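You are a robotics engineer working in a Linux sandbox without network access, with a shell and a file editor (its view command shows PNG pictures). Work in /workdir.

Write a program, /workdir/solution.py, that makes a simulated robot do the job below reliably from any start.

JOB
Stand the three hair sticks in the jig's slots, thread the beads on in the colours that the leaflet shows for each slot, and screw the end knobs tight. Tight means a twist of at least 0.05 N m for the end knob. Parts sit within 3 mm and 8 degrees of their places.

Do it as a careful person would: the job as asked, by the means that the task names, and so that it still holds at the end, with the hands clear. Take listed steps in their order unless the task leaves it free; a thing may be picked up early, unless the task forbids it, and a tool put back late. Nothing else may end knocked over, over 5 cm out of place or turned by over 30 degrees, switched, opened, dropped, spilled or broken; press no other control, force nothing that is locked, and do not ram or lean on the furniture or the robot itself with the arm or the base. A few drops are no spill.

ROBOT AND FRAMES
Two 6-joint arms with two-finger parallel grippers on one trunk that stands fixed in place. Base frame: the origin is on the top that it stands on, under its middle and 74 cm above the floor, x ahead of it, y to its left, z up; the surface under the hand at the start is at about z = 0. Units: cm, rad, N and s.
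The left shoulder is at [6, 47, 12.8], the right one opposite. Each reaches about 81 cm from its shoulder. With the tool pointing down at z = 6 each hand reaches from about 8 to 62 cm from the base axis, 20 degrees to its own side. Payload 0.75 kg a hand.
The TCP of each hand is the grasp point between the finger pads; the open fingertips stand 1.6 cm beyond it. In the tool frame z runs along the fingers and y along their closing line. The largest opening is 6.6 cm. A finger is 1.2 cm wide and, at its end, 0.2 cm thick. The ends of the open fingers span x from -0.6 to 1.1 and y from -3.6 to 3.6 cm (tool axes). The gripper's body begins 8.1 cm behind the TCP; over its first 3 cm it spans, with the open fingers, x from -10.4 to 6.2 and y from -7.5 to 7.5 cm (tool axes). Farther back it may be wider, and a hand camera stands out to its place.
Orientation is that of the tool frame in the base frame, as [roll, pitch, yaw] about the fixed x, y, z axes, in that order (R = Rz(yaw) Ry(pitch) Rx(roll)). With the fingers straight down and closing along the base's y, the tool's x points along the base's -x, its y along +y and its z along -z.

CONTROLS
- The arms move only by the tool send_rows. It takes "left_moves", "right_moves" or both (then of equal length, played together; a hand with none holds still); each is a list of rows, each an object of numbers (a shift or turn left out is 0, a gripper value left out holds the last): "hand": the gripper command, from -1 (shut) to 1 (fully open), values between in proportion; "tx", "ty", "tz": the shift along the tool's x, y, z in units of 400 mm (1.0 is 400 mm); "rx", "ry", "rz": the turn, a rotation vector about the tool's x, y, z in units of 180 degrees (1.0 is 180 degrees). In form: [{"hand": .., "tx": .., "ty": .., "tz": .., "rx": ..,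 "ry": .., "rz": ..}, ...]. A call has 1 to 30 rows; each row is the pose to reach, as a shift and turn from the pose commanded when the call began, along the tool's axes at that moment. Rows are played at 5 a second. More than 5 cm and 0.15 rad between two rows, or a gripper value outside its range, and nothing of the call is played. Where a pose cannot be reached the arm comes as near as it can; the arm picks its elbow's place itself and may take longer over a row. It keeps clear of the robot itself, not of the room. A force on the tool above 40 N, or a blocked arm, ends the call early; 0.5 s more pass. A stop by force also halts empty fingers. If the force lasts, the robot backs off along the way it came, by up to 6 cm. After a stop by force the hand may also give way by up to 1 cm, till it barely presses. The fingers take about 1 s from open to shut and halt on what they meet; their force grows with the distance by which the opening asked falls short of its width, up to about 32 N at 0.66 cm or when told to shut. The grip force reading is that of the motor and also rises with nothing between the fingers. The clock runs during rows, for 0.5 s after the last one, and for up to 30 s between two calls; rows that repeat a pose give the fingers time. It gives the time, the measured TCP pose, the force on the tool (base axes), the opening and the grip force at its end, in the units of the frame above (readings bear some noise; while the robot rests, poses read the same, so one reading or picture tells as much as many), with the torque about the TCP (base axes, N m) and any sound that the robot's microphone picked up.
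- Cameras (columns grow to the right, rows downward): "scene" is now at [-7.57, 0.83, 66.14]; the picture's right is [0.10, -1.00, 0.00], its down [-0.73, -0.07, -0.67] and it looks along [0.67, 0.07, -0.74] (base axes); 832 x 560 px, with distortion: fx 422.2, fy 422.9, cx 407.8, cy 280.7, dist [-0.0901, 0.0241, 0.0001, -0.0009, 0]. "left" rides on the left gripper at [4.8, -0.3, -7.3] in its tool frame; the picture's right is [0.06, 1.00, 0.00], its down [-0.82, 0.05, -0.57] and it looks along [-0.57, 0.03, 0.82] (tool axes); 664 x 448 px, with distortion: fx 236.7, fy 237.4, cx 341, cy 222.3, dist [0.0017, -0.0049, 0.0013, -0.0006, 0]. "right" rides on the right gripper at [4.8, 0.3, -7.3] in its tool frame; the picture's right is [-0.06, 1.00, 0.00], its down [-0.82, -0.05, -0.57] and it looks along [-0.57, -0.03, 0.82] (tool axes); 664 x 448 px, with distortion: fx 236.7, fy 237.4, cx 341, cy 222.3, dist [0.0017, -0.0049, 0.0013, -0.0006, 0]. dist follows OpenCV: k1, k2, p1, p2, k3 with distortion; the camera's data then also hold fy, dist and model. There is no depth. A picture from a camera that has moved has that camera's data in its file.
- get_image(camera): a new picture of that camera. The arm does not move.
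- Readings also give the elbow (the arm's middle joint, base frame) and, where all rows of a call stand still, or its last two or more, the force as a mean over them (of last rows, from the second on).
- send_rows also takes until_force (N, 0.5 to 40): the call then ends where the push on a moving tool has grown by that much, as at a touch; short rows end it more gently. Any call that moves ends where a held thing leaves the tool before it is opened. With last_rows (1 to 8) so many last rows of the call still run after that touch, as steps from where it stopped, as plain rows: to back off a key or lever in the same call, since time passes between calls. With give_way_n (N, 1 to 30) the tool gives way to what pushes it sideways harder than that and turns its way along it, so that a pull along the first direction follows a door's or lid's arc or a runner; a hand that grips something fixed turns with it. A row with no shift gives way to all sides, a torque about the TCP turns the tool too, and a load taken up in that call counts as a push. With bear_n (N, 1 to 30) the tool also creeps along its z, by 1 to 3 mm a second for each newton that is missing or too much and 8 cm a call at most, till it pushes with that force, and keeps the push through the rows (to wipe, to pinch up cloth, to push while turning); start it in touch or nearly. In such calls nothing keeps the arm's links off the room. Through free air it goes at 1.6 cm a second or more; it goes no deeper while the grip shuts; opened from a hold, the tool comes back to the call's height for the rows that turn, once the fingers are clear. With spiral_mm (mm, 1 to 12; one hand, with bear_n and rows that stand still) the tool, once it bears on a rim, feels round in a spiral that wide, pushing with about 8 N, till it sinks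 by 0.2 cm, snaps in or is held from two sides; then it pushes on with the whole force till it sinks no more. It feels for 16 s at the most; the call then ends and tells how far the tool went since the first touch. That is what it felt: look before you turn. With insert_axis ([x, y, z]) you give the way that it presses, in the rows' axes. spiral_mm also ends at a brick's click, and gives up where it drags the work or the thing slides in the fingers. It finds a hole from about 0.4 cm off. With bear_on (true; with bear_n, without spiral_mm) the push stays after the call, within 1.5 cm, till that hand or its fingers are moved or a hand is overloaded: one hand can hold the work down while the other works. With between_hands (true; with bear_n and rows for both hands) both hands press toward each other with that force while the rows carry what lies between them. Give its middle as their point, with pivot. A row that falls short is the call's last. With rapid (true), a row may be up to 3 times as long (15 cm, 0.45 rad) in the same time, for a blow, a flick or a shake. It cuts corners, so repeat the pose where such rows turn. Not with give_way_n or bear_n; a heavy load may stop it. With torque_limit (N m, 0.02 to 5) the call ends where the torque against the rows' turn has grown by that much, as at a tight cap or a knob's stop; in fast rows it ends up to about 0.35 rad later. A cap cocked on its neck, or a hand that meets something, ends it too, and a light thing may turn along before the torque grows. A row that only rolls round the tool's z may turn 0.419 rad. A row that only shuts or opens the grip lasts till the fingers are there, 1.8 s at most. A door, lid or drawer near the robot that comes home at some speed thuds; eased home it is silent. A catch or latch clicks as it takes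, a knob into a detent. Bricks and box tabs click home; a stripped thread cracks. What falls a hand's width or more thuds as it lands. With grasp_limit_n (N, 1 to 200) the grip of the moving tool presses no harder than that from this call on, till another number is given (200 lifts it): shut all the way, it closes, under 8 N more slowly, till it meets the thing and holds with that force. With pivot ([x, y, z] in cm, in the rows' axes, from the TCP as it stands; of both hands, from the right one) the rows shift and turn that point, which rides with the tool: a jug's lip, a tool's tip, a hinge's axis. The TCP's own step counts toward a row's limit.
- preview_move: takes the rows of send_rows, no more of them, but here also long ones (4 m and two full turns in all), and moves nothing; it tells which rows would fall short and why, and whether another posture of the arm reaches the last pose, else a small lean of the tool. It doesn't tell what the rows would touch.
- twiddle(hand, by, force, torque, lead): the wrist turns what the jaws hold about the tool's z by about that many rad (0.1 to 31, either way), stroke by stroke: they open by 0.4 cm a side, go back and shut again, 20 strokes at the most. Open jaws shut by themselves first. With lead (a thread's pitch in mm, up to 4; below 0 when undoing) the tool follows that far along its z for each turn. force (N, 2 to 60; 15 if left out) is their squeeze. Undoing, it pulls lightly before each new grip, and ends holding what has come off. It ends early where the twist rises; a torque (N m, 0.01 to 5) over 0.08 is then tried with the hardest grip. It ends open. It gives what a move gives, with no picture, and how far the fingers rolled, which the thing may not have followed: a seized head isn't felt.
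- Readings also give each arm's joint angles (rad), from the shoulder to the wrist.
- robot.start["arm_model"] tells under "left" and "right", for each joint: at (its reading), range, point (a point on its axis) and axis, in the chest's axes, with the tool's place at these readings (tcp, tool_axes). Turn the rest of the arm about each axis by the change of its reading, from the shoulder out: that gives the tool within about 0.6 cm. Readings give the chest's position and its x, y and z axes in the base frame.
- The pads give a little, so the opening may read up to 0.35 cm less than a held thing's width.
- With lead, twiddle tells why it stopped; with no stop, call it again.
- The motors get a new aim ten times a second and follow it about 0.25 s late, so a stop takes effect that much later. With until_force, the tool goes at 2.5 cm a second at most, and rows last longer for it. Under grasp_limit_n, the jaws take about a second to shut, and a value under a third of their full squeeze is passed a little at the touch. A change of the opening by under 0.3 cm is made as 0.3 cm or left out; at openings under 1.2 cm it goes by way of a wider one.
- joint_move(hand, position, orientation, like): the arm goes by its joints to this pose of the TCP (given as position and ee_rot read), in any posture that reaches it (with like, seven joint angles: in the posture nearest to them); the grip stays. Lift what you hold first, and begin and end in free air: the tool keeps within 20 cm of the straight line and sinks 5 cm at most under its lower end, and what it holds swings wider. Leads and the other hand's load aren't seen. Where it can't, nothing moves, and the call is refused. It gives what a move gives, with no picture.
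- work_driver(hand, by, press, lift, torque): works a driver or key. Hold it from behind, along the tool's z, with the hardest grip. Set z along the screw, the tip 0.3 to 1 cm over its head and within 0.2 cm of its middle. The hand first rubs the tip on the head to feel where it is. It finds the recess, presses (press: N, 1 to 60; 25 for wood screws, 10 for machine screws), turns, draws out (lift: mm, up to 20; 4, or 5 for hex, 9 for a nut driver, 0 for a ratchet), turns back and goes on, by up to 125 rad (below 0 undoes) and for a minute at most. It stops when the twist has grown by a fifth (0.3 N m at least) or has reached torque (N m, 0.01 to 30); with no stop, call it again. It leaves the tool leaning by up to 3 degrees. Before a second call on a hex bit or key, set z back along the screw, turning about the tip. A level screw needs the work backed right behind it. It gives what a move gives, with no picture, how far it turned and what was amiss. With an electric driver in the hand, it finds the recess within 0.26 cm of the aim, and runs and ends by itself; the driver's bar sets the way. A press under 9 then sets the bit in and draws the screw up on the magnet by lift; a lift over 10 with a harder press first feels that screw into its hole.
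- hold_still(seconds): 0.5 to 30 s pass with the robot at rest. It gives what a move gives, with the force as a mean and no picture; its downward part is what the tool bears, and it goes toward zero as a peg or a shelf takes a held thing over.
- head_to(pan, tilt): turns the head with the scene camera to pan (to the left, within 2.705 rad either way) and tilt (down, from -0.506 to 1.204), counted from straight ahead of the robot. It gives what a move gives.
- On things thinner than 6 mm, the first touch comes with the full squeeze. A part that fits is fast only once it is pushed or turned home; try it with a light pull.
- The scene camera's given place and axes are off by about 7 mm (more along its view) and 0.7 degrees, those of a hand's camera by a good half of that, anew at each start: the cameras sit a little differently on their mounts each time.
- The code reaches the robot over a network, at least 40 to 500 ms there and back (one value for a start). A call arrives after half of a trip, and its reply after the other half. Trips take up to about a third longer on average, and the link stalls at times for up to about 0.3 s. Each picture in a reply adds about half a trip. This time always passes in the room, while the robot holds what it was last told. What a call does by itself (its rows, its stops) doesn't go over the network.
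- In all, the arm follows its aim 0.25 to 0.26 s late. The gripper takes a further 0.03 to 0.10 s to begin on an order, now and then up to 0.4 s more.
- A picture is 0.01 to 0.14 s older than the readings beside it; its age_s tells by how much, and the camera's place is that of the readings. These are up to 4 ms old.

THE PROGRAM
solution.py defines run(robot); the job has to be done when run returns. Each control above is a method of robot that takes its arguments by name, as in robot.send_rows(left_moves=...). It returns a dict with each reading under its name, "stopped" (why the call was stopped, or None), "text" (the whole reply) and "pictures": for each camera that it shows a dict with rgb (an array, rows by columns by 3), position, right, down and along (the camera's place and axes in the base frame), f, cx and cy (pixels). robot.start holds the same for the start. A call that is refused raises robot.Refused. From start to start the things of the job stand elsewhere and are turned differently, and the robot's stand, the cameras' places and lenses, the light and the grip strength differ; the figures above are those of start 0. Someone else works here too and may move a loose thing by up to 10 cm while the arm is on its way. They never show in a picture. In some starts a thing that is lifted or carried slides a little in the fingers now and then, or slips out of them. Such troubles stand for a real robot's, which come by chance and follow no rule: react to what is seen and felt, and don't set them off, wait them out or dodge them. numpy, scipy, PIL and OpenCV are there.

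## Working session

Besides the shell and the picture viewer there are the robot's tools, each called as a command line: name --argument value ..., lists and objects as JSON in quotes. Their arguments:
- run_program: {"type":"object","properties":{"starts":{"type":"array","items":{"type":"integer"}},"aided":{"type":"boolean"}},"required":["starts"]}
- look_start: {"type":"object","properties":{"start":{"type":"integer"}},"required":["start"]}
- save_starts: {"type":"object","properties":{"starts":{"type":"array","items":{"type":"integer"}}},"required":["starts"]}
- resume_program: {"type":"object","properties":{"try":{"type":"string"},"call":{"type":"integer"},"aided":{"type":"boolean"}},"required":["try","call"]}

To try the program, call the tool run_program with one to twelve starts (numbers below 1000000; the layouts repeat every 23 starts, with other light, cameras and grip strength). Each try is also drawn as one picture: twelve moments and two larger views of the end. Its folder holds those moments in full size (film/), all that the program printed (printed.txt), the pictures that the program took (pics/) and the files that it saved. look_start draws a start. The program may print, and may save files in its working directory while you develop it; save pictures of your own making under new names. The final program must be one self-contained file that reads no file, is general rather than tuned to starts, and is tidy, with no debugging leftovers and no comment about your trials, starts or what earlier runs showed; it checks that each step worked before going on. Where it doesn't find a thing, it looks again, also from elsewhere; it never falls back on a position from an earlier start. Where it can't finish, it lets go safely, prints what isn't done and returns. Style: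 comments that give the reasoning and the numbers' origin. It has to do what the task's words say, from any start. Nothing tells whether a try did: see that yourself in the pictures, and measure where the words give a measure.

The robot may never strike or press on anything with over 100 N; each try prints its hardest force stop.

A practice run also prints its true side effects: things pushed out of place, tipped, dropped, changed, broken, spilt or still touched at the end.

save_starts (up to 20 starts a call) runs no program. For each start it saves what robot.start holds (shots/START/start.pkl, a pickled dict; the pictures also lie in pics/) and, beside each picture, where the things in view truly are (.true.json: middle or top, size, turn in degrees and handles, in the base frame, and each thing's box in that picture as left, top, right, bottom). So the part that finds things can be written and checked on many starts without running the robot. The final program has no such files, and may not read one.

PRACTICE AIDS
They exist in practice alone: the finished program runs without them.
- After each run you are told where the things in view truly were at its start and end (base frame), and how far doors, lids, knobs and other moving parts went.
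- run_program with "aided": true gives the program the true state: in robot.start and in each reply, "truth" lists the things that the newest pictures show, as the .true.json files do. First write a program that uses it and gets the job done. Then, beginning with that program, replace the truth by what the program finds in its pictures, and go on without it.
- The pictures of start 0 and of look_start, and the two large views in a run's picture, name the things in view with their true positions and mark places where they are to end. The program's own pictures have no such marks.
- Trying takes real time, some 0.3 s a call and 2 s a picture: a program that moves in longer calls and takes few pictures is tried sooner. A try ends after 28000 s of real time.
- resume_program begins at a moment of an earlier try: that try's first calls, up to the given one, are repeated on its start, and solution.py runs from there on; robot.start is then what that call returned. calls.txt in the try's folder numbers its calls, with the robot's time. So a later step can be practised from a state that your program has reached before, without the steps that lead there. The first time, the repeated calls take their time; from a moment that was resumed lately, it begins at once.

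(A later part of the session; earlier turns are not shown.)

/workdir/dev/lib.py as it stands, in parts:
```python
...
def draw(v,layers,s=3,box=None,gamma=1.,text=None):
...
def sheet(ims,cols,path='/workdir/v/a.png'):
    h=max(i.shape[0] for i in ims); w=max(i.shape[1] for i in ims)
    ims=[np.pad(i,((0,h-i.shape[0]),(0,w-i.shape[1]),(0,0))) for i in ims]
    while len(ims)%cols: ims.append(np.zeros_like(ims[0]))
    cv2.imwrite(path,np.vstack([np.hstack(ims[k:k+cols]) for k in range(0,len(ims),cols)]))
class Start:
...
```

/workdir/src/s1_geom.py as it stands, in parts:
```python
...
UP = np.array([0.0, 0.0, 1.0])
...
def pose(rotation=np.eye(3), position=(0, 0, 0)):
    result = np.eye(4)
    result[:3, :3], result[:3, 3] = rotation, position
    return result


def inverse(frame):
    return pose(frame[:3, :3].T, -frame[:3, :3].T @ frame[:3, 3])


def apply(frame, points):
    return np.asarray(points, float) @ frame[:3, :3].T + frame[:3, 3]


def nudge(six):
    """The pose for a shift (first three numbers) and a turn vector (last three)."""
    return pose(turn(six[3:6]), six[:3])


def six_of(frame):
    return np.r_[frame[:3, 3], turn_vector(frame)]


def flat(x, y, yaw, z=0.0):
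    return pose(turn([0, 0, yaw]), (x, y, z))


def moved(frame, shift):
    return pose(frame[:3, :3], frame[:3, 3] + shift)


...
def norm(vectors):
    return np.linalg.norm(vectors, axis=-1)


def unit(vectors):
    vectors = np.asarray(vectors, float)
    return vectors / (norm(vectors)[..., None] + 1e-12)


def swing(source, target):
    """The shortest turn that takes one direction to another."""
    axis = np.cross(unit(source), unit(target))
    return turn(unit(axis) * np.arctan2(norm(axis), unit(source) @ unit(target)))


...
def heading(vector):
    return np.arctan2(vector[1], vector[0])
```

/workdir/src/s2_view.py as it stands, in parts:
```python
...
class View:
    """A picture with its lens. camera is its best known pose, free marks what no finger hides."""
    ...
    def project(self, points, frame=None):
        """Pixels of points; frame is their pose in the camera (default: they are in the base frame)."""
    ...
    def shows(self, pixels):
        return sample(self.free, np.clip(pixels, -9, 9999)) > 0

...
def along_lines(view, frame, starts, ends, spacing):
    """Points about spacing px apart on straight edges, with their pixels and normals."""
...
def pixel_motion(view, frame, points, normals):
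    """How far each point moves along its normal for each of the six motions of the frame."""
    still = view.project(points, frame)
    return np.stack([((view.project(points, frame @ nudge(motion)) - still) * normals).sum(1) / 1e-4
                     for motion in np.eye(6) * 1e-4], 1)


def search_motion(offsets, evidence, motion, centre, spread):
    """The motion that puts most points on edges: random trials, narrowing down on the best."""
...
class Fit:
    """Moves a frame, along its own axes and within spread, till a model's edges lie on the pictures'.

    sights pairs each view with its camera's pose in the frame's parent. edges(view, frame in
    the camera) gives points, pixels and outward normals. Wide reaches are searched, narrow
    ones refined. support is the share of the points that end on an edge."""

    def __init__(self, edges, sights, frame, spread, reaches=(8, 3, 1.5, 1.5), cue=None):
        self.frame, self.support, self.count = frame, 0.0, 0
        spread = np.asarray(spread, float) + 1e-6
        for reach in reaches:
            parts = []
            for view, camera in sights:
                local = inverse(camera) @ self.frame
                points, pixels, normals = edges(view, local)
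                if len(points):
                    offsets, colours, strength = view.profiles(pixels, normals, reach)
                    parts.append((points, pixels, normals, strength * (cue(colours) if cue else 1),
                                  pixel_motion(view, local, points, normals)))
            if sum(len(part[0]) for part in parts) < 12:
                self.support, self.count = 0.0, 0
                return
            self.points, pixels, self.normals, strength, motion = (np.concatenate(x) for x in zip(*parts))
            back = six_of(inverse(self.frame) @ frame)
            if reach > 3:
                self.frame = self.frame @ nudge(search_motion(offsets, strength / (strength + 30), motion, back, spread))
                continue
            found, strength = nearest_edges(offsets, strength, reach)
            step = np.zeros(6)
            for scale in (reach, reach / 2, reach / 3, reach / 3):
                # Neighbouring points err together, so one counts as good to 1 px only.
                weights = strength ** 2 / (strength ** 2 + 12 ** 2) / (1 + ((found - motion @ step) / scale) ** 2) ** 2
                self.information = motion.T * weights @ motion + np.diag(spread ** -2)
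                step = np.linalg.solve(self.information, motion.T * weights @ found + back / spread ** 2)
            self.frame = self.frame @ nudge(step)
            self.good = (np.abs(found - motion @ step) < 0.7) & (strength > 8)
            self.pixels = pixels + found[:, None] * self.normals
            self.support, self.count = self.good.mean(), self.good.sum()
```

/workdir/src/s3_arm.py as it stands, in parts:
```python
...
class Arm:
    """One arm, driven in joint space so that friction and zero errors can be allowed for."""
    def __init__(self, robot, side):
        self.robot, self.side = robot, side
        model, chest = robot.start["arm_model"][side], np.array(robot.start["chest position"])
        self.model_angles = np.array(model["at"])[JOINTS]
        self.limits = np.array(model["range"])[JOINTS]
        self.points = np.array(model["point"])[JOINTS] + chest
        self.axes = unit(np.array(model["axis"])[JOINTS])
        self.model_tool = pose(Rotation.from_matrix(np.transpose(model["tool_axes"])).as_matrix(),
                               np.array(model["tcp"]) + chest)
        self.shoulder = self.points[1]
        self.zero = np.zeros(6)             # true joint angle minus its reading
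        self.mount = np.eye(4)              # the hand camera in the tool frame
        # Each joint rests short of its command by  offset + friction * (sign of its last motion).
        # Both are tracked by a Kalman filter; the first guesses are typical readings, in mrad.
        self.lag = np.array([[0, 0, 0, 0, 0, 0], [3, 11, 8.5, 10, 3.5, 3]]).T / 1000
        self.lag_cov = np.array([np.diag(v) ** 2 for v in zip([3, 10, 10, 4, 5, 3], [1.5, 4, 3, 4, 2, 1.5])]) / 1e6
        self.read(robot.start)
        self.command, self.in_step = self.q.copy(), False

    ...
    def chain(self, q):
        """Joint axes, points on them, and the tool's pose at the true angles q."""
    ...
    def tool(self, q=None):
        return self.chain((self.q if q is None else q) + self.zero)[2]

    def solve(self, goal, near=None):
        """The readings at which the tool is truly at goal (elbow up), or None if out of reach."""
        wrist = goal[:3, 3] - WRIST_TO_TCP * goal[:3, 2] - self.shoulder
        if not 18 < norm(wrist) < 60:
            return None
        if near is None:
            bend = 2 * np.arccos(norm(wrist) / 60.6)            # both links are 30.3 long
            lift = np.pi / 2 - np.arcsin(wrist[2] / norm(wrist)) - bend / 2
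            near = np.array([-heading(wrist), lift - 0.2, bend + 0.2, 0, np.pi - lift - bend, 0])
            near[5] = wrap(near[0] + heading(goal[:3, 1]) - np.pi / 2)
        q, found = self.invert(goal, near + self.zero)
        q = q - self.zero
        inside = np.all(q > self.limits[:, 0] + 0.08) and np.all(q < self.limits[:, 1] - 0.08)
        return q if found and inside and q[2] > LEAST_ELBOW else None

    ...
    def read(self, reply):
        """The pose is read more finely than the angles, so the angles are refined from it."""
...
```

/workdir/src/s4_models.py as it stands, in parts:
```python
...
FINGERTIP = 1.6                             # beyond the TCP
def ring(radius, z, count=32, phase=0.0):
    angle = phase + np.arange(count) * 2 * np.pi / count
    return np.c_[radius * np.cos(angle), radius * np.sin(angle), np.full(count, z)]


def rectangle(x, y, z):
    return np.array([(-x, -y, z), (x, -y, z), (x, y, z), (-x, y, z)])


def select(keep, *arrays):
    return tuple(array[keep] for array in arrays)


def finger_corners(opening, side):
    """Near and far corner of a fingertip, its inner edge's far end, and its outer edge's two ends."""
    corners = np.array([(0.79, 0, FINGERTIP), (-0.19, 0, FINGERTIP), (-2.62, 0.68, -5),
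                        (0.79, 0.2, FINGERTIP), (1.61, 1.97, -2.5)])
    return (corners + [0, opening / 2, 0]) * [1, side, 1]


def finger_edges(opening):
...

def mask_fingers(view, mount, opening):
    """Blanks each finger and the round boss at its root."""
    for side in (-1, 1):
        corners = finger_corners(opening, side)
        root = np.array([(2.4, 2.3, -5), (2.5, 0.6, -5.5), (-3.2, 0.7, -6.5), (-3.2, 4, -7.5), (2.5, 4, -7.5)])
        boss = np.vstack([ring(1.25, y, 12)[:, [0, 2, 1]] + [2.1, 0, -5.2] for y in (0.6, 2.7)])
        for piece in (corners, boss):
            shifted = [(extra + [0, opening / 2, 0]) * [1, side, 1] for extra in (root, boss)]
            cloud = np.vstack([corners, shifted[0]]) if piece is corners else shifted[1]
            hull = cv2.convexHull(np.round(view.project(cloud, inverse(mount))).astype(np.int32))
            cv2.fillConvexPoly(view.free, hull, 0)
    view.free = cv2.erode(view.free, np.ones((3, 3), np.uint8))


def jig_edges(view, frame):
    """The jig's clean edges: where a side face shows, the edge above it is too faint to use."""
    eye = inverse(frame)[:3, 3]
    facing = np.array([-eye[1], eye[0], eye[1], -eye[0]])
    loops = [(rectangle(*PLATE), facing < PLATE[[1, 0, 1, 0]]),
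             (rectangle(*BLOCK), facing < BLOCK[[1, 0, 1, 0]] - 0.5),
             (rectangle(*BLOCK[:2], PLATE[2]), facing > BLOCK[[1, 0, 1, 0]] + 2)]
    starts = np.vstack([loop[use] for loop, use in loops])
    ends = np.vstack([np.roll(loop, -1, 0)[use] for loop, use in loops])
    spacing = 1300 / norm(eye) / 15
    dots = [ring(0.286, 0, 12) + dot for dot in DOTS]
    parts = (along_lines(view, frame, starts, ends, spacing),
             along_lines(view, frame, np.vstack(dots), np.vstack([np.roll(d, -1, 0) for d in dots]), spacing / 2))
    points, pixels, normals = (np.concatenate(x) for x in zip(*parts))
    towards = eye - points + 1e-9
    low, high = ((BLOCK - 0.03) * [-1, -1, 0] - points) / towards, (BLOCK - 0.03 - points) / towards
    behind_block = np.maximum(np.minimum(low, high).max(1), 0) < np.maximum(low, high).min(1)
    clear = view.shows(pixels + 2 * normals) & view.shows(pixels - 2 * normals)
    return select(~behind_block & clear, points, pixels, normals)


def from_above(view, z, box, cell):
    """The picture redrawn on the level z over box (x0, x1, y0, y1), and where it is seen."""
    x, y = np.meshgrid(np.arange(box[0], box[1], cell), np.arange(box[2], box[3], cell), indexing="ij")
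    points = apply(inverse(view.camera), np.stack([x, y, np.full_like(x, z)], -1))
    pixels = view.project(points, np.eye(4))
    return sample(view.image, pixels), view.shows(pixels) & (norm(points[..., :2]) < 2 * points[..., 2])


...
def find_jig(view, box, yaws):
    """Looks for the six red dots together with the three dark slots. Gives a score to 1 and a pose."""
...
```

View /workdir/v/a.png

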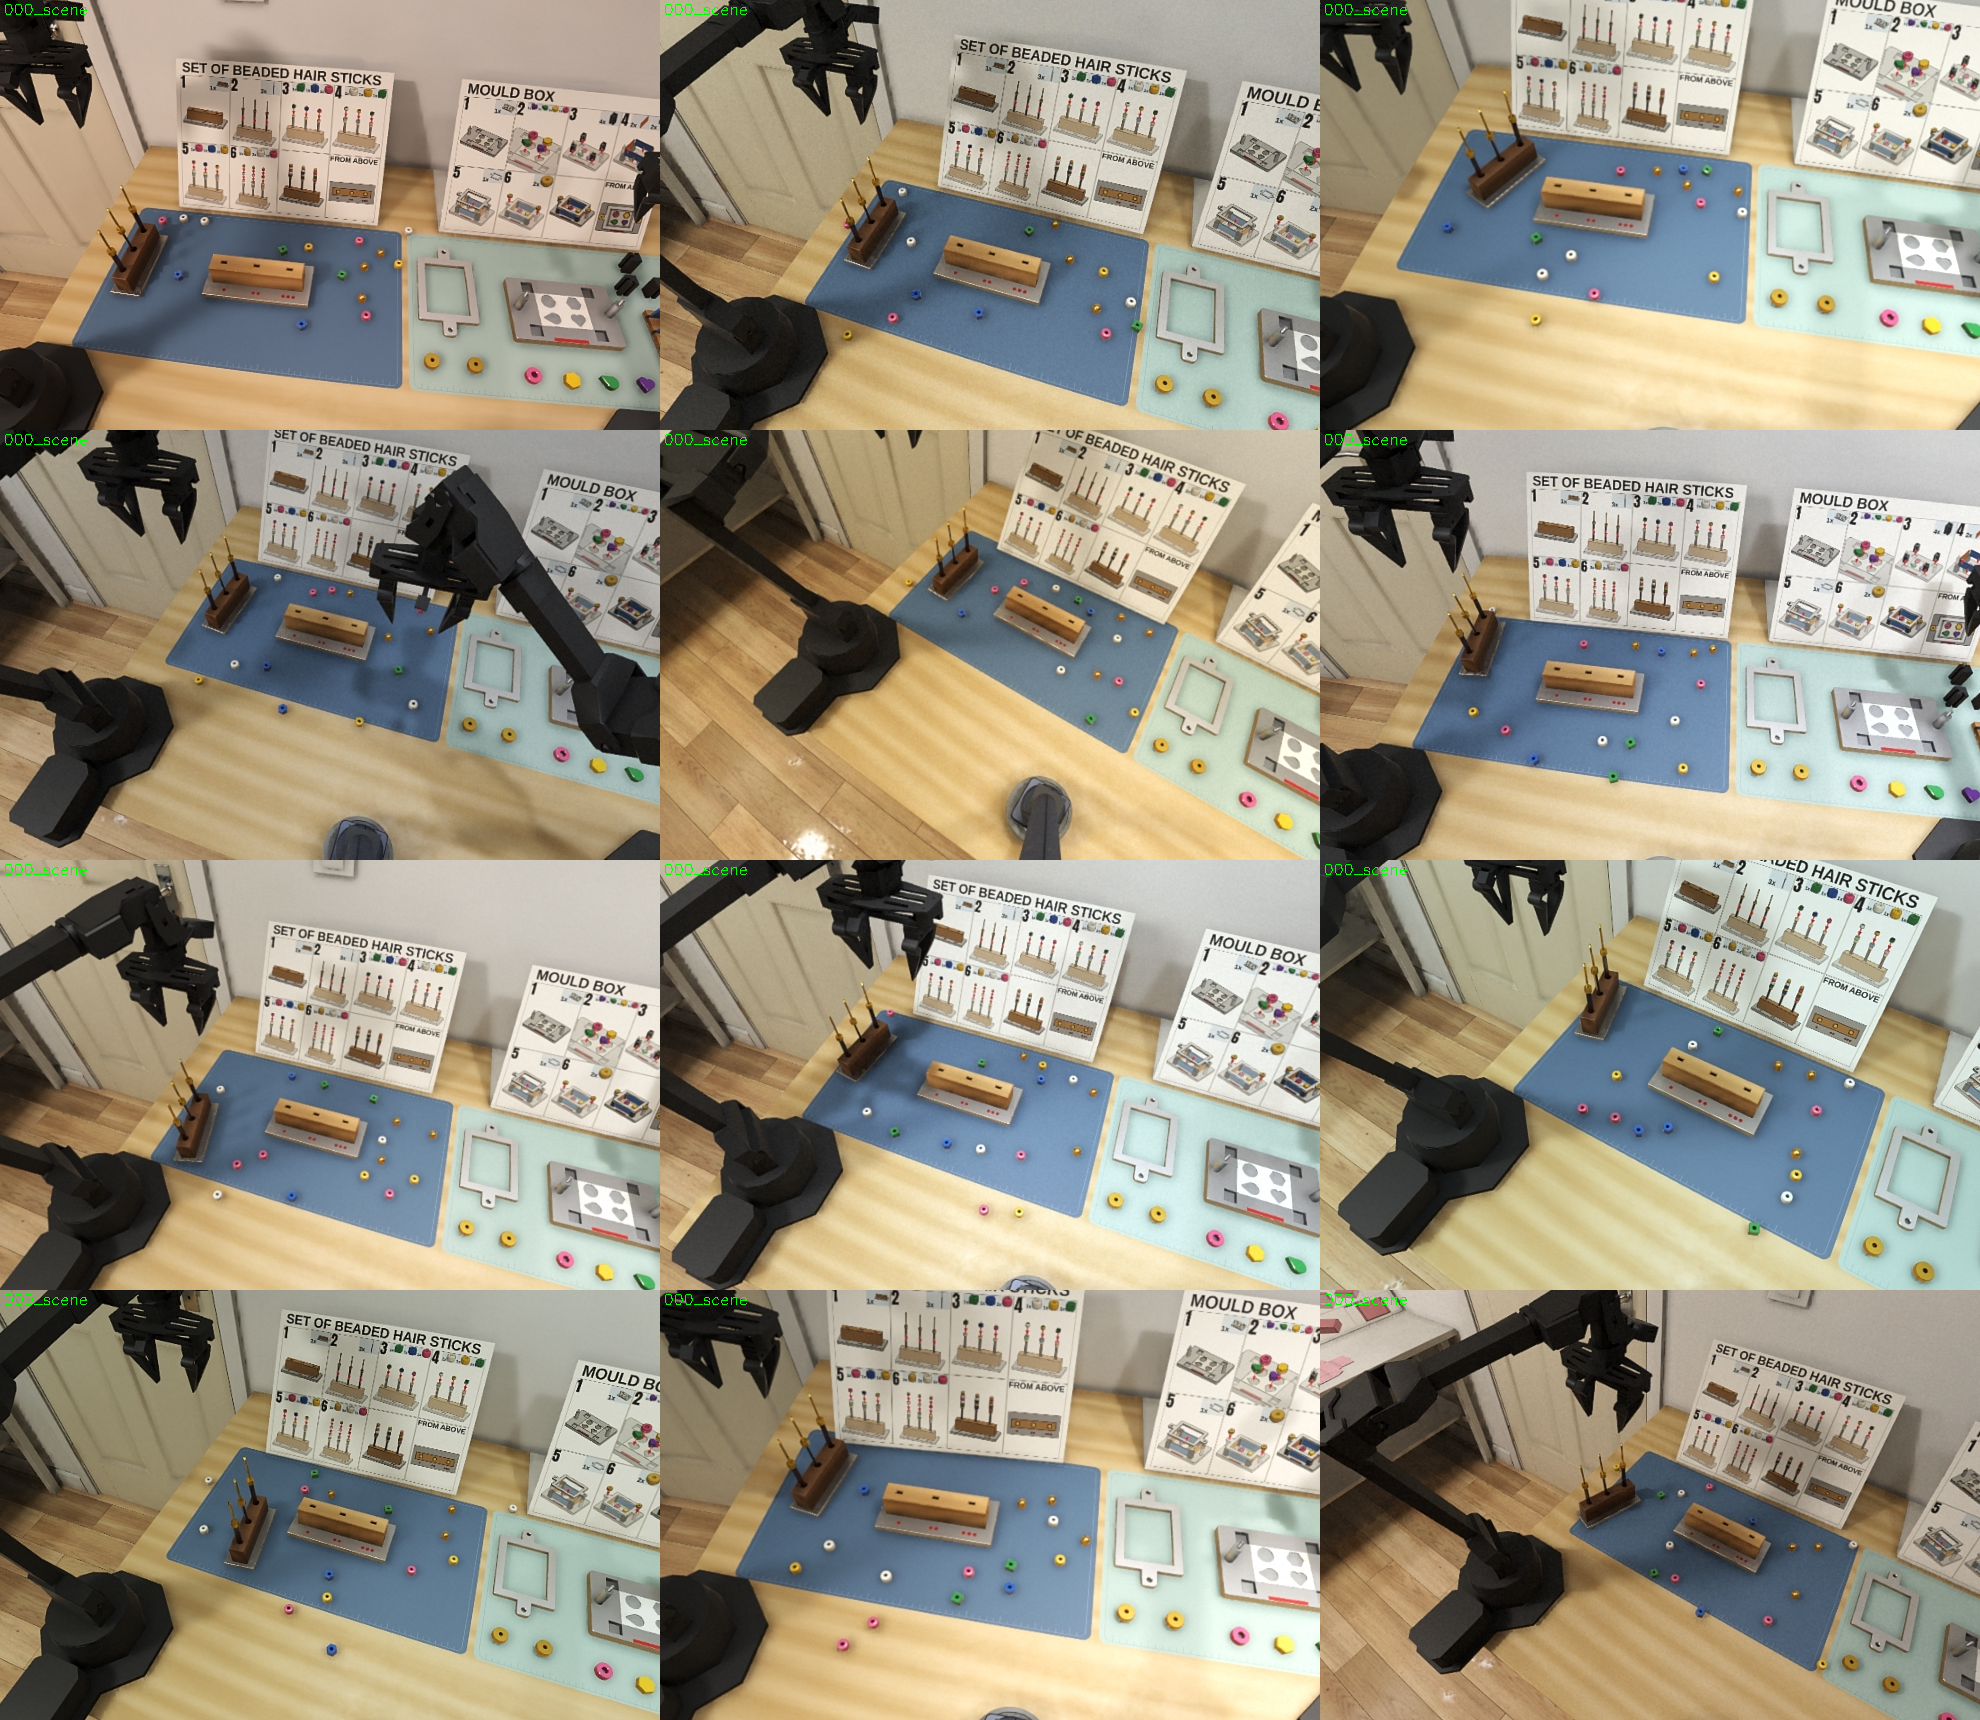

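```bash
cd /workdir; python - <<'E'
import re
s=open('src/s3_arm.py').read()
s=s.replace("""        self.mount = np.eye(4)              # the hand camera in the tool frame
""","""        self.shift = np.zeros(3)            # the arm's place relative to where the head saw the jig
        self.mount = np.eye(4)              # the hand camera in the tool frame
""")
s=s.replace("return self.chain((self.q if q is None else q) + self.zero)[2]","return moved(self.chain((self.q if q is None else q) + self.zero)[2], self.shift)")
s=s.replace("""        wrist = goal[:3, 3] - WRIST""","""        goal = moved(goal, -self.shift)
        wrist = goal[:3, 3] - WRIST""").replace("if not 18 < norm(wrist) < 60","if not 12 < norm(wrist) < 60")
open('src/s3_arm.py','w').write(s)
s=open('src/s2_view.py').read()
s=s.replace('''    ones refined. support is the share of the points that end on an edge."""

    def __init__(self, edges, sights, frame, spread, reaches=(8, 3, 1.5, 1.5), cue=None):
        self.frame, self.support, self.count = frame, 0.0, 0
''','''    ones refined. With pivot, spread is about that pose instead of the frame. support is the
    share of the points that end on an edge."""

    def __init__(self, edges, sights, frame, spread, reaches=(8, 3, 1.5, 1.5), cue=None, pivot=None):
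        self.frame, self.support, self.count = frame, 0.0, 0
        lever = np.eye(4) if pivot is None else inverse(frame) @ pivot
''')
s=s.replace("pixel_motion(view, local, points, normals)))","pixel_motion(view, local @ lever, apply(inverse(lever), points), normals)))")
s=s.replace("back = six_of(inverse(self.frame) @ frame)","back = six_of(inverse(self.frame @ lever) @ frame @ lever)")
s=s.replace("""                self.frame = self.frame @ nudge(search_motion(offsets, strength / (strength + 30), motion, back, spread))
""","""                step = search_motion(offsets, strength / (strength + 30), motion, back, spread)
                self.frame = self.frame @ lever @ nudge(step) @ inverse(lever)
""")
s=s.replace("            self.frame = self.frame @ nudge(step)\n","            self.frame = self.frame @ lever @ nudge(step) @ inverse(lever)\n")
open('src/s2_view.py','w').write(s)
s=open('src/s4_models.py').read()
a=s.index("def mask_fingers"); b=s.index("def jig_edges")
s=s[:a]+'''def mask_fingers(view, mount, opening):
    """Blanks each finger and the round boss at its root."""
    root = np.array([(2, 2.3, -5), (2, 0.7, -5.5), (-3.2, 0.8, -6.5), (-3.2, 4, -7.5), (2.5, 4, -7.5)])
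    boss = np.vstack([ring(1.1, y, 12)[:, [0, 2, 1]] + [1.85, 0, -5.45] for y in (0.7, 2.6)])
    for side in (-1, 1):
        base, bulge = ((cloud + [0, opening / 2, 0]) * [1, side, 1] for cloud in (root, boss))
        for cloud in (np.vstack([finger_corners(opening, side), base]), bulge):
            hull = cv2.convexHull(np.round(view.project(cloud, inverse(mount))).astype(np.int32))
            cv2.fillConvexPoly(view.free, hull, 0)
    view.free = cv2.erode(view.free, np.ones((3, 3), np.uint8))


'''+s[b:]
open('src/s4_models.py','w').write(s)
E
cat > src/s5_calib.py <<'E'


# ---------------------------------------------------------------- calibration

def fit_mount(arm, view):
    """Finds the camera's true place on the hand from the fingers' edges (stated error: 4 mm, 0.4 deg)."""
    given = inverse(arm.chain(arm.q)[2]) @ view.camera

    def beside_dark(colours):
        return ndimage.minimum_filter1d(colours.max(2), 7, axis=1) < 90

    fit = Fit(finger_edges(arm.width), [(view, given)], np.eye(4), [0.45] * 3 + [0.003] * 3,
              (35, 8, 3, 1.5), beside_dark)
    arm.mount = inverse(fit.frame) @ given
    return fit.support > 0.85


def lock_on_jig(view, jig, spread, tries=3):
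    """Fits the jig from a rough pose; spread is (cm across the view, cm along it, rad)."""
    for _ in range(tries):
        pivot = pose(swing(UP, view.camera[:3, 3] - jig[:3, 3]), jig[:3, 3] + 3 * UP)
        reach = np.clip(3 * spread[0] * view.focal[0] / norm(view.camera[:3, 3] - jig[:3, 3]), 6, 20)
        fit = Fit(jig_edges, [(view, view.camera)], jig, np.repeat(spread, (2, 1, 3)), (reach, 5, 3, 1.5), pivot=pivot)
        if fit.support > 0.8 and fit.count > 90:
            return fit
    return None


def search_jig(view, near):
    """With the joints' zeros still unknown the camera may be some cm off, also in height."""
    given, (x, y), found = view.camera, near[:2, 3], []
    for lift in (0, -1.2, 1.2, -2.4, 2.4, -3.6, 3.6):
        view.camera = moved(given, lift * UP)
        score, jig = find_jig(view, (x - 14, x + 14, y - 16, y + 16), heading(near[:, 0]) + np.radians(range(-12, 13, 3)))
        found.append((score, moved(jig, -lift * UP)))
    view.camera = given
    for _, jig in sorted(found, key=lambda item: -item[0])[:3]:
        fit = lock_on_jig(view, jig, (0.3, 1.0, 0.05))
        if fit:
            return fit
    return None


class Calibration:
    """Works out an arm's joint zeros from its camera's views of the jig and of loose parts."""

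    # Spreads of the joint zeros (stated: 2 to 6 deg at the hand), of the arm's place (the head
    # camera's error) and of what the fingers' edges leave open about the camera's place.
    SPREAD = np.r_[[0.035] * 6, 1.5, 1.5, 0.05, [0.05] * 3, [0.006] * 3]

    def __init__(self, arm, jig):
        self.arm, self.jig, self.mount = arm, jig, arm.mount
        self.values, self.sightings, self.landmarks = np.zeros(15), [], []

    def add(self, view):
        fit = lock_on_jig(view, self.jig, (0.5, 0.7, 0.02) if len(self.sightings) > 2 else (1, 1, 0.04))
        fit = fit or search_jig(view, self.jig)
        if fit:
            fit = Fit(jig_edges, [(view, view.camera)], fit.frame, [2] * 3 + [0.05] * 3, (1.5, 1.5))
            # No posture fits the model better than about half a millimetre and 0.15 deg.
            covariance = np.linalg.inv(fit.information) / 4 + np.diag([0.06] * 3 + [0.003] * 3) ** 2
            root = np.linalg.cholesky(np.linalg.inv(covariance)).T
            self.sightings.append((view.q, inverse(view.camera) @ fit.frame, root))
            self.solve()
        return bool(fit)

    def use(self, values):
        tips = pose(position=(0, 0, FINGERTIP))
        self.arm.zero, self.arm.shift = values[:6], values[6:9]
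        self.arm.mount = tips @ nudge(values[9:]) @ inverse(tips) @ self.mount

    def errors(self, values):
        self.use(values)
        arm, errors = self.arm, [values / self.SPREAD]
        for q, seen, root in self.sightings:
            errors.append(root @ six_of(inverse(arm.tool(q) @ arm.mount @ seen) @ self.jig))
        cameras = {view: arm.tool(view.q) @ arm.mount for view in {v for mark in self.landmarks for v, _, _ in mark}}
        for mark in self.landmarks:         # the rays to one part must meet at its height
            eyes = np.array([cameras[view][:3, 3] for view, _, _ in mark])
            rays = np.array([cameras[view][:3, :3] @ ray for view, ray, _ in mark])
            reach = (mark[0][2] - eyes[:, 2]) / rays[:, 2]
            spots, weights = (eyes + rays * reach[:, None])[:, :2], -rays[:, 2] / (0.04 + 0.003 * reach)
            errors.append(((spots - weights ** 2 @ spots / (weights @ weights)) * weights[:, None]).ravel())
        return np.concatenate(errors)

    def solve(self):
        self.values = least_squares(self.errors, self.values, x_scale=self.SPREAD, loss="soft_l1",
                                    f_scale=2, max_nfev=12).x
        self.use(self.values)
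E
cat > dev/f3.py <<'E'
exec(open('/workdir/dev/lib.py').read())
import time
OUT={}
for st in (1,2,4,7,9,10,11):
    start,log=pickle.load(open(f'runs/006_start{st}/log.pkl','rb'))
    sv=View([e for e in log if e['tag']=='scene'][0]['r']['pictures']['scene'])
    sc,J=find_jig(sv,(15,55,-10,40),np.radians(np.arange(-45,46,3)))
    f=Fit(jig_edges,[(sv,sv.camera)],J,[.3,.3,.01,0,0,.03],(4,2,1.5)); J=flat(*f.frame[:2,3],heading(f.frame[:,0])); print(st,f.support,f.count,J[:2,3],np.degrees(heading(J[:,0])).round(2))
    B={(t['name'],*t['centre']) for e in log if 'truth' in e['r'] for t in e['r']['truth']}
    OUT[st]=dict(scene=sv,J=J,truth=B)
    for side in('left','right'):
        A=Arm(Start(start),side); fit_mount(A,View(start['pictures'][side])); C=Calibration(A,J); t=time.time()
        E=[e for e in log if e['side']==side and e['tag']=='survey']; V=[]
        for i in ([4,3,5,6,11,10,0,1,2,7,8,9] if side=='left' else [4,1,0,2,3]):
            e=E[i]; A.read(e['prev']); v=View(e['r']['pictures'][side]); v.q=A.q; v.camera=A.tool()@A.mount; mask_fingers(v,A.mount,A.width)
            print(int(C.add(v)),end=''); V.append(v)
        r=C.errors(C.values)
        print(' ',side,np.degrees(C.values[:6]).round(1),C.values[6:12].round(2),np.degrees(C.values[12:]),'rms',r[15:].std().round(2),round(time.time()-t,1))
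        for v in V: v.camera=A.tool(v.q)@A.mount
        OUT[st][side]=[vars(v) for v in V]; OUT[st][side+'cal']=(A.zero,A.shift,A.mount)
    OUT[st]['scene']=vars(sv)
pickle.dump(OUT,open('v/cal2.pkl','wb'))
E
time python dev/f3.py
```

```text
1 0.9495548961424333 320 [33.89 16.51] 1.11
111111010111  left [-1.9 -0.2 -0.3  2.9  1.3 -6. ] [ 0.68 -0.58  0.   -0.05  0.03 -0.  ] [0.15 0.34 0.1 ] rms 0.92 2.0
11100  right [ 1.8  0.1  0.1 -2.3 -1.1  1.8] [ 1.82 -0.74 -0.   -0.01  0.01 -0.01] [-0.02 -0.    0.05] rms 0.61 1.3
2 0.8803418803418803 309 [37.35 17.17] -0.61
111111110111  left [-0.1 -0.1 -0.   2.7  2.3 -0.5] [ 0.58  0.8   0.01  0.06  0.02 -0.01] [-0.18  0.24  0.02] rms 0.72 1.6
11011  right [-1.2 -0.8  0.9  2.2 -1.9  0.8] [-1.61  0.46 -0.    0.01  0.02  0.  ] [0.15 0.1  0.02] rms 2.07 1.1
4 0.959409594095941 260 [32.99 17.6 ] -0.67
111111110111  left [ 0.1  0.2 -0.8  1.5 -0.3  2.3] [-0.08  1.06 -0.    0.01  0.01  0.  ] [ 0.06 -0.12 -0.06] rms 0.75 1.6
11111  right [-1.9 -1.2  1.5  5.1 -2.2  0.3] [-1.08  0.61 -0.   -0.01 -0.   -0.01] [-0.26  0.23  0.01] rms 0.93 0.7
7 1.0 300 [32.27 21.75] -0.04
111111111111  left [ 0.1  0.3 -0.6 -0.1  0.1 -1.5] [-0.96 -0.21  0.    0.02 -0.03 -0.  ] [-0.31 -0.08  0.04] rms 0.9 1.2
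11111  right [-0.4 -0.9  1.9  1.6 -0.9  0.2] [-0.61 -0.07 -0.   -0.01  0.03 -0.  ] [ 0.45 -0.37  0.01] rms 0.84 0.4
9 0.9938271604938271 322 [39.14 16.43] -0.28
111111110111  left [ 1.2  0.3 -0.4 -2.4 -2.5  0.4] [ 0.3  -0.5  -0.    0.02 -0.02 -0.01] [ 0.03 -0.07 -0.01] rms 1.58 1.9
11100  right [-0.2  0.1 -0.2  0.7 -1.9  2.3] [ 0.41 -0.72  0.   -0.    0.01 -0.01] [-0.12  0.04  0.06] rms 0.56 1.3
10 0.9971910112359551 355 [32.58 16.79] -0.35
111111110111  left [ 1.6  0.3 -0.3 -3.8 -0.7 -2. ] [-0.64 -0.32  0.    0.04  0.02 -0.01] [-0.18 -0.25  0.05] rms 0.78 1.6
11101  right [ 0.7  0.2 -0.2 -3.3 -0.6 -0. ] [-1.09  0.28 -0.    0.02  0.04  0.01] [ 0.33  0.13 -0.  ] rms 2.94 0.7
11 0.9399293286219081 266 [38.66 17.39] 0.01
111111110111  left [ 1.2  0.3 -0.5 -3.7 -0.2 -2.4] [ 0.43  0.11 -0.   -0.01  0.01 -0.01] [-0.09 -0.86  0.06] rms 1.11 1.5
11110  right [ 0.  -0.3  0.7  0.8 -0.5 -2.7] [ 1.07  0.35 -0.   -0.03  0.01  0.  ] [-0.1  -0.26 -0.07] rms 0.83 0.8
real	0m20.756s
user	0m36.338s
sys	0m1.350s
```

```bash
cd /workdir; cat >> dev/lib.py <<'E'
def revive(d):
    v=View.__new__(View); v.__dict__.update(d); return v
def true_jig(J): return flat(33 if J[0,3]<35.5 else 38,17 if J[1,3]<19.5 else 22,0)
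E
cat > dev/f4.py <<'E'
exec(open('/workdir/dev/lib.py').read())
O=pickle.load(open('v/cal2.pkl','rb')); ims=[]; rows=[]
for st,o in O.items():
    J=o['J']; T=J@inverse(true_jig(J))
    for side in('left','right','scene'):
      V=[revive(d) for d in (o[side] if side!='scene' else [o[side]])]
      mats=[]
      for v in V:
        a,ok=from_above(v,0,(J[0,3]-14,J[0,3]+13,J[1,3]-24,J[1,3]+24),.5); b=a[ok&(a[...,2]>1.15*a[...,0])]; mats.append(np.median(b,0) if len(b)>50 else [np.nan]*3)
      print(st,side,np.nanmean(mats,0).round(),np.nanstd(mats,0).round(),np.nanstd(np.log(mats)-np.log(mats)[:,1:2],0).round(2))
      mat=np.nanmedian(mats,0); seen=set(); row=[]
      for n,*c in sorted(o['truth']):
        if 'stick' in n or (n,round(c[0]),round(c[1])) in seen or not('bead' in n or 'knob' in n): continue
        seen.add((n,round(c[0]),round(c[1]))); p=apply(T,c); best=None
        for v in V:
            a,ok=from_above(v,1.1,(p[0]-1.6,p[0]+1.599,p[1]-1.6,p[1]+1.599),.04); d=v.camera[:3,3]-p; q=norm(d)**2/d[2]
            if ok.all() and(best is None or q<best[0]): best=(q,a)
        row.append(best[1][::-1,::-1,::-1].astype(np.uint8) if best else np.zeros((80,80,3),np.uint8))
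      if side!='right': ims+=row[:20]+[np.zeros((80,80,3),np.uint8)]*(20-len(row))
sheet(ims,20)
E
python dev/f4.py
```

```text
1 left [ 84. 105. 121.] [7. 8. 9.] [0.01 0.   0.  ]
1 right [ 75.  93. 110.] [5. 6. 6.] [0. 0. 0.]
1 scene [ 80. 102. 125.] [0. 0. 0.] [0. 0. 0.]
2 left [120. 147. 172.] [12. 13. 13.] [0.01 0.   0.02]
2 right [ 87. 111. 138.] [3. 3. 4.] [0.01 0.   0.  ]
2 scene [ 97. 125. 154.] [0. 0. 0.] [0. 0. 0.]
4 left [111. 133. 147.] [7. 7. 7.] [0.01 0.   0.01]
4 right [ 91. 106. 117.] [4. 4. 4.] [0. 0. 0.]
4 scene [ 93. 111. 123.] [0. 0. 0.] [0. 0. 0.]
7 left [ 90. 109. 132.] [6. 7. 7.] [0.01 0.   0.01]
7 right [ 87. 110. 136.] [3. 4. 5.] [0. 0. 0.]
7 scene [105. 134. 167.] [0. 0. 0.] [0. 0. 0.]
9 left [102. 123. 136.] [6. 7. 8.] [0.01 0.   0.  ]
9 right [ 89. 106. 120.] [4. 5. 6.] [0. 0. 0.]
9 scene [ 79. 102. 122.] [0. 0. 0.] [0. 0. 0.]
10 left [107. 132. 155.] [18. 20. 20.] [0.02 0.   0.02]
10 right [ 83. 107. 132.] [6. 7. 8.] [0.01 0.   0.01]
10 scene [ 95. 118. 142.] [0. 0. 0.] [0. 0. 0.]
11 left [ 83. 106. 130.] [5. 7. 9.] [0. 0. 0.]
11 right [ 78.  96. 115.] [5. 6. 8.] [0. 0. 0.]
11 scene [ 68.  85. 102.] [0. 0. 0.] [0. 0. 0.]
```

View /workdir/v/a.png

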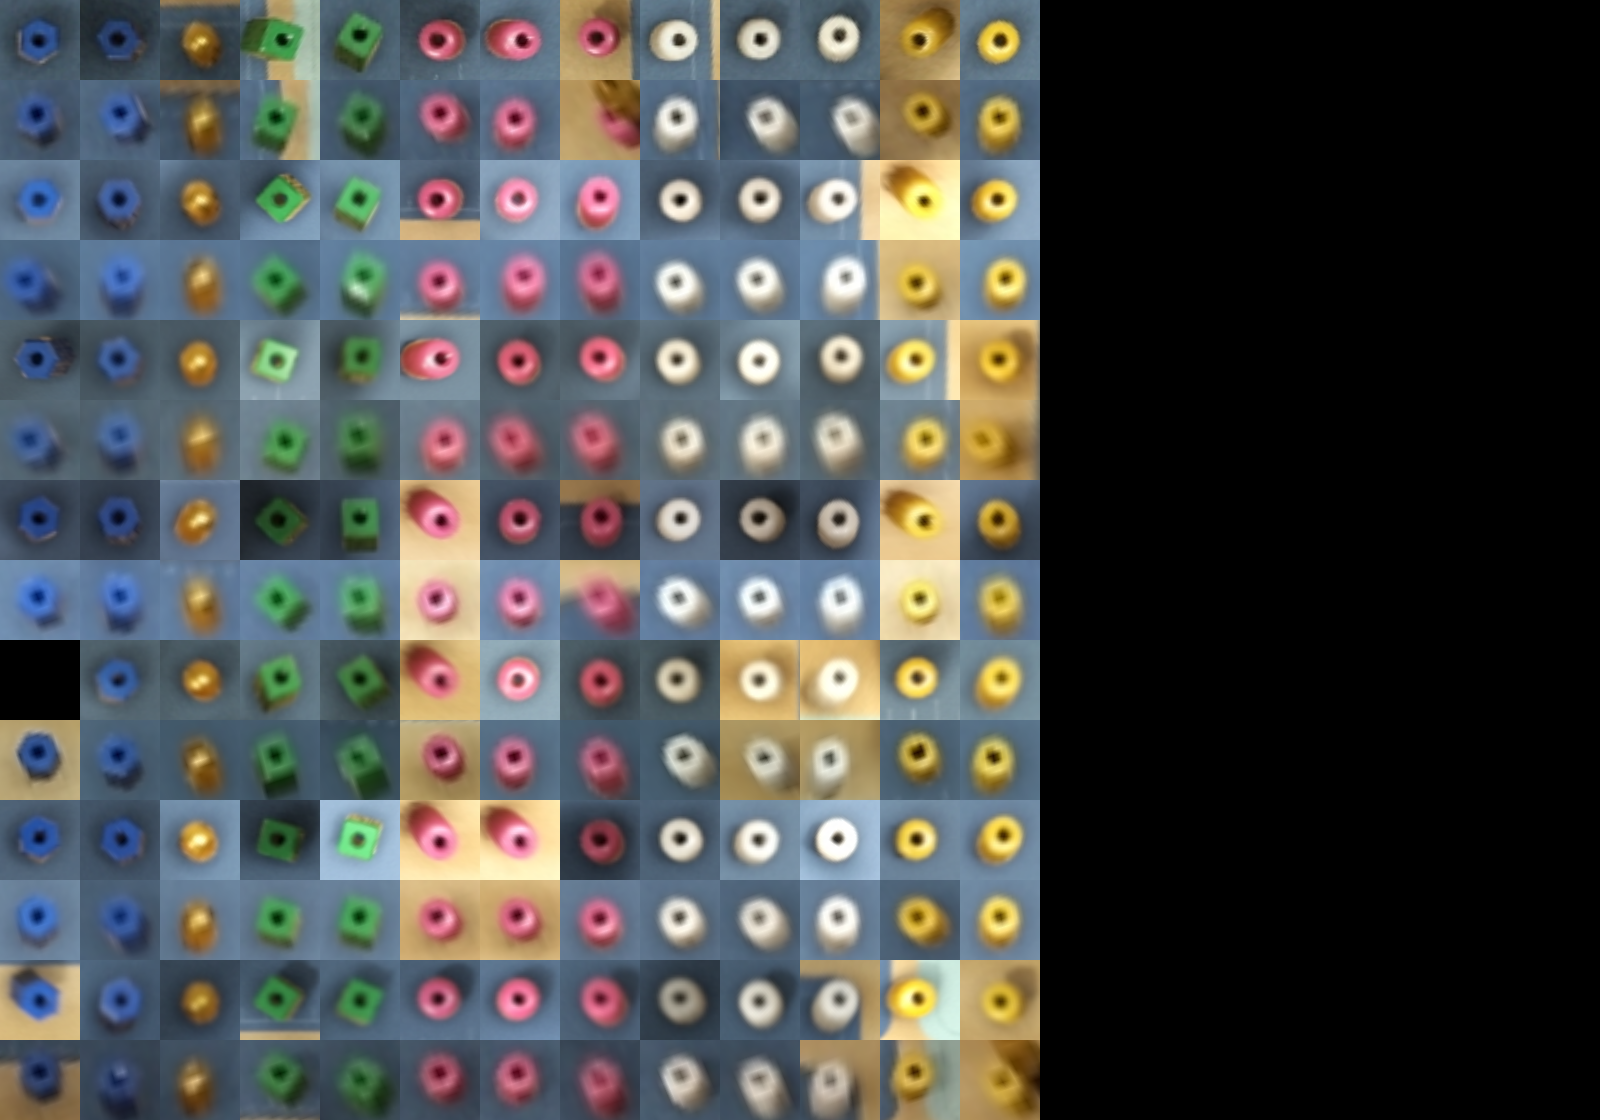

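```bash
cd /workdir; cat >> src/s4_models.py <<'E'


def solid_edges(pieces, rims=(), spacing=2.0, held=False):
    """Edges of a thing made of convex pieces (point clouds, nearest first) and of rims on it.

    A rim is (loop, how many of the pieces can hide it). Fingers lie behind what they hold."""
    def edges(view, frame):
        parts, hulls = [], []

        def add(loop, hiders):
            points, pixels, normals = along_lines(view, frame, loop, np.roll(loop, -1, 0), spacing)
            keep = np.all((pixels > 3) & (pixels < np.subtract(view.image.shape[1::-1], 4)), 1)
            if not held and len(points):
                keep &= view.shows(pixels)
            for hull in hiders:
                outward = unit((np.roll(hull, -1, 0) - hull)[:, ::-1] * [1, -1])
                keep &= (pixels @ outward.T - (hull * outward).sum(1)).max(1) > 1
            parts.append(select(keep, points, pixels, normals))

        for cloud in pieces:
            pixels = view.project(cloud, frame)
            order = cv2.convexHull(np.float32(pixels), returnPoints=False).ravel()
            add(cloud[order], hulls)
            hulls.append(pixels[order])
        for loop, hiders in rims:
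            add(loop, hulls[:hiders])
        return tuple(np.concatenate(x) for x in zip(*parts))
    return edges


def lathe(*profile):
    return np.vstack([ring(radius, z) for radius, z in profile])
E
cat > dev/f5.py <<'E'
exec(open('/workdir/dev/lib.py').read())
def pic(run,n,cam):
    p=json.load(open(f'runs/{run}/pics/{n:03d}_{cam}.json')); p['rgb']=cv2.imread(f'runs/{run}/pics/{n:03d}_{cam}.png')[...,::-1].copy(); return View(p)
names='bx by tx ty tl c0 c1 cr pr t0 tr t1 tt'.split()
g=np.array([.15,.4,.06,.12,1.,9.2,10.1,.65,.17,14.7,.19,15.3,.09])
def pieces(g):
    bx,by,tx,ty,tl,c0,c1,cr,pr,t0,tr,t1,tt=g
    return [lathe((tr,t0),(tr,t1),(tt,15.5)),lathe((pr,c1),(pr,t0)),lathe((cr,c0),(cr,c1)),np.vstack([rectangle(tx,ty,0),rectangle(bx,by,tl),rectangle(bx,by,c0)])],[(ring(cr,c1),2)]
def init(v,tip,col,top,yaw,d0):
    P=[(0,0,0),(0,0,10.1),(0,0,15.5)]
    def fr(z): return pose(swing(UP,z[3:6]),z[:3])
    z0=np.r_[v.ray(tip)*d0[0],unit(v.ray(top)*d0[1]-v.ray(tip)*d0[0])]
    s=least_squares(lambda z:np.r_[(v.project(P,fr(z))-[tip,col,top]).ravel(),(norm(z[3:])-1)],z0); F=fr(s.x)
    e=inverse(F)[:3,3]; return F@flat(0,0,heading(e)+yaw)
if __name__=='__main__':
  S=[]
  for n in(12,15,52):
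    v=pic('005_start0',n,'left'); S.append((v,init(v,(353.5,141.5),(340,209),(317,355),.4,(18,5)),True))
  v=pic('005_start0',48,'right'); S.append((v,init(v,(331.5,70.5),(348.5,181),(357,237),0.,(25,20)),False))
  ims=[]
  for v,F,h in S:
    e=solid_edges(*pieces(g),held=True); f=Fit(e,[(v,np.eye(4))],F,[.2,.2,.2,.02,.02,.3],(3,2,1.5,1.5),pivot=F@pose(position=(0,0,10)))
    print(f.support,f.count,f.frame[:3,3],heading(inverse(f.frame)[:3,3]))
    c=v.project([0,0,8],f.frame)
    ims.append(draw(v,[e(v,f.frame)[1]],5,(300,130,375,370) if h else (310,60,385,250),.7))
  sheet(ims,4)
E
python dev/f5.py; cat runs/007_start1/calls.txt | grep -n image | head
```

```text
0.764525993883792 250 [ 0.73 -5.78 17.28] -0.44856735786982443
0.7164634146341463 235 [ 0.72 -5.8  17.31] -0.46421648348316963
0.7345679012345679 238 [ 0.53 -5.8  17.3 ] -0.34029664884035044
0.8082901554404145 156 [ -0.83 -13.78  21.6 ] 0.03912853968028978
3:3 2.9 s get_image
7:7 7.8 s get_image
9:9 10.1 s get_image
13:13 16.2 s get_image
15:15 17.6 s get_image
17:17 19.1 s get_image
19:19 20.4 s get_image
```

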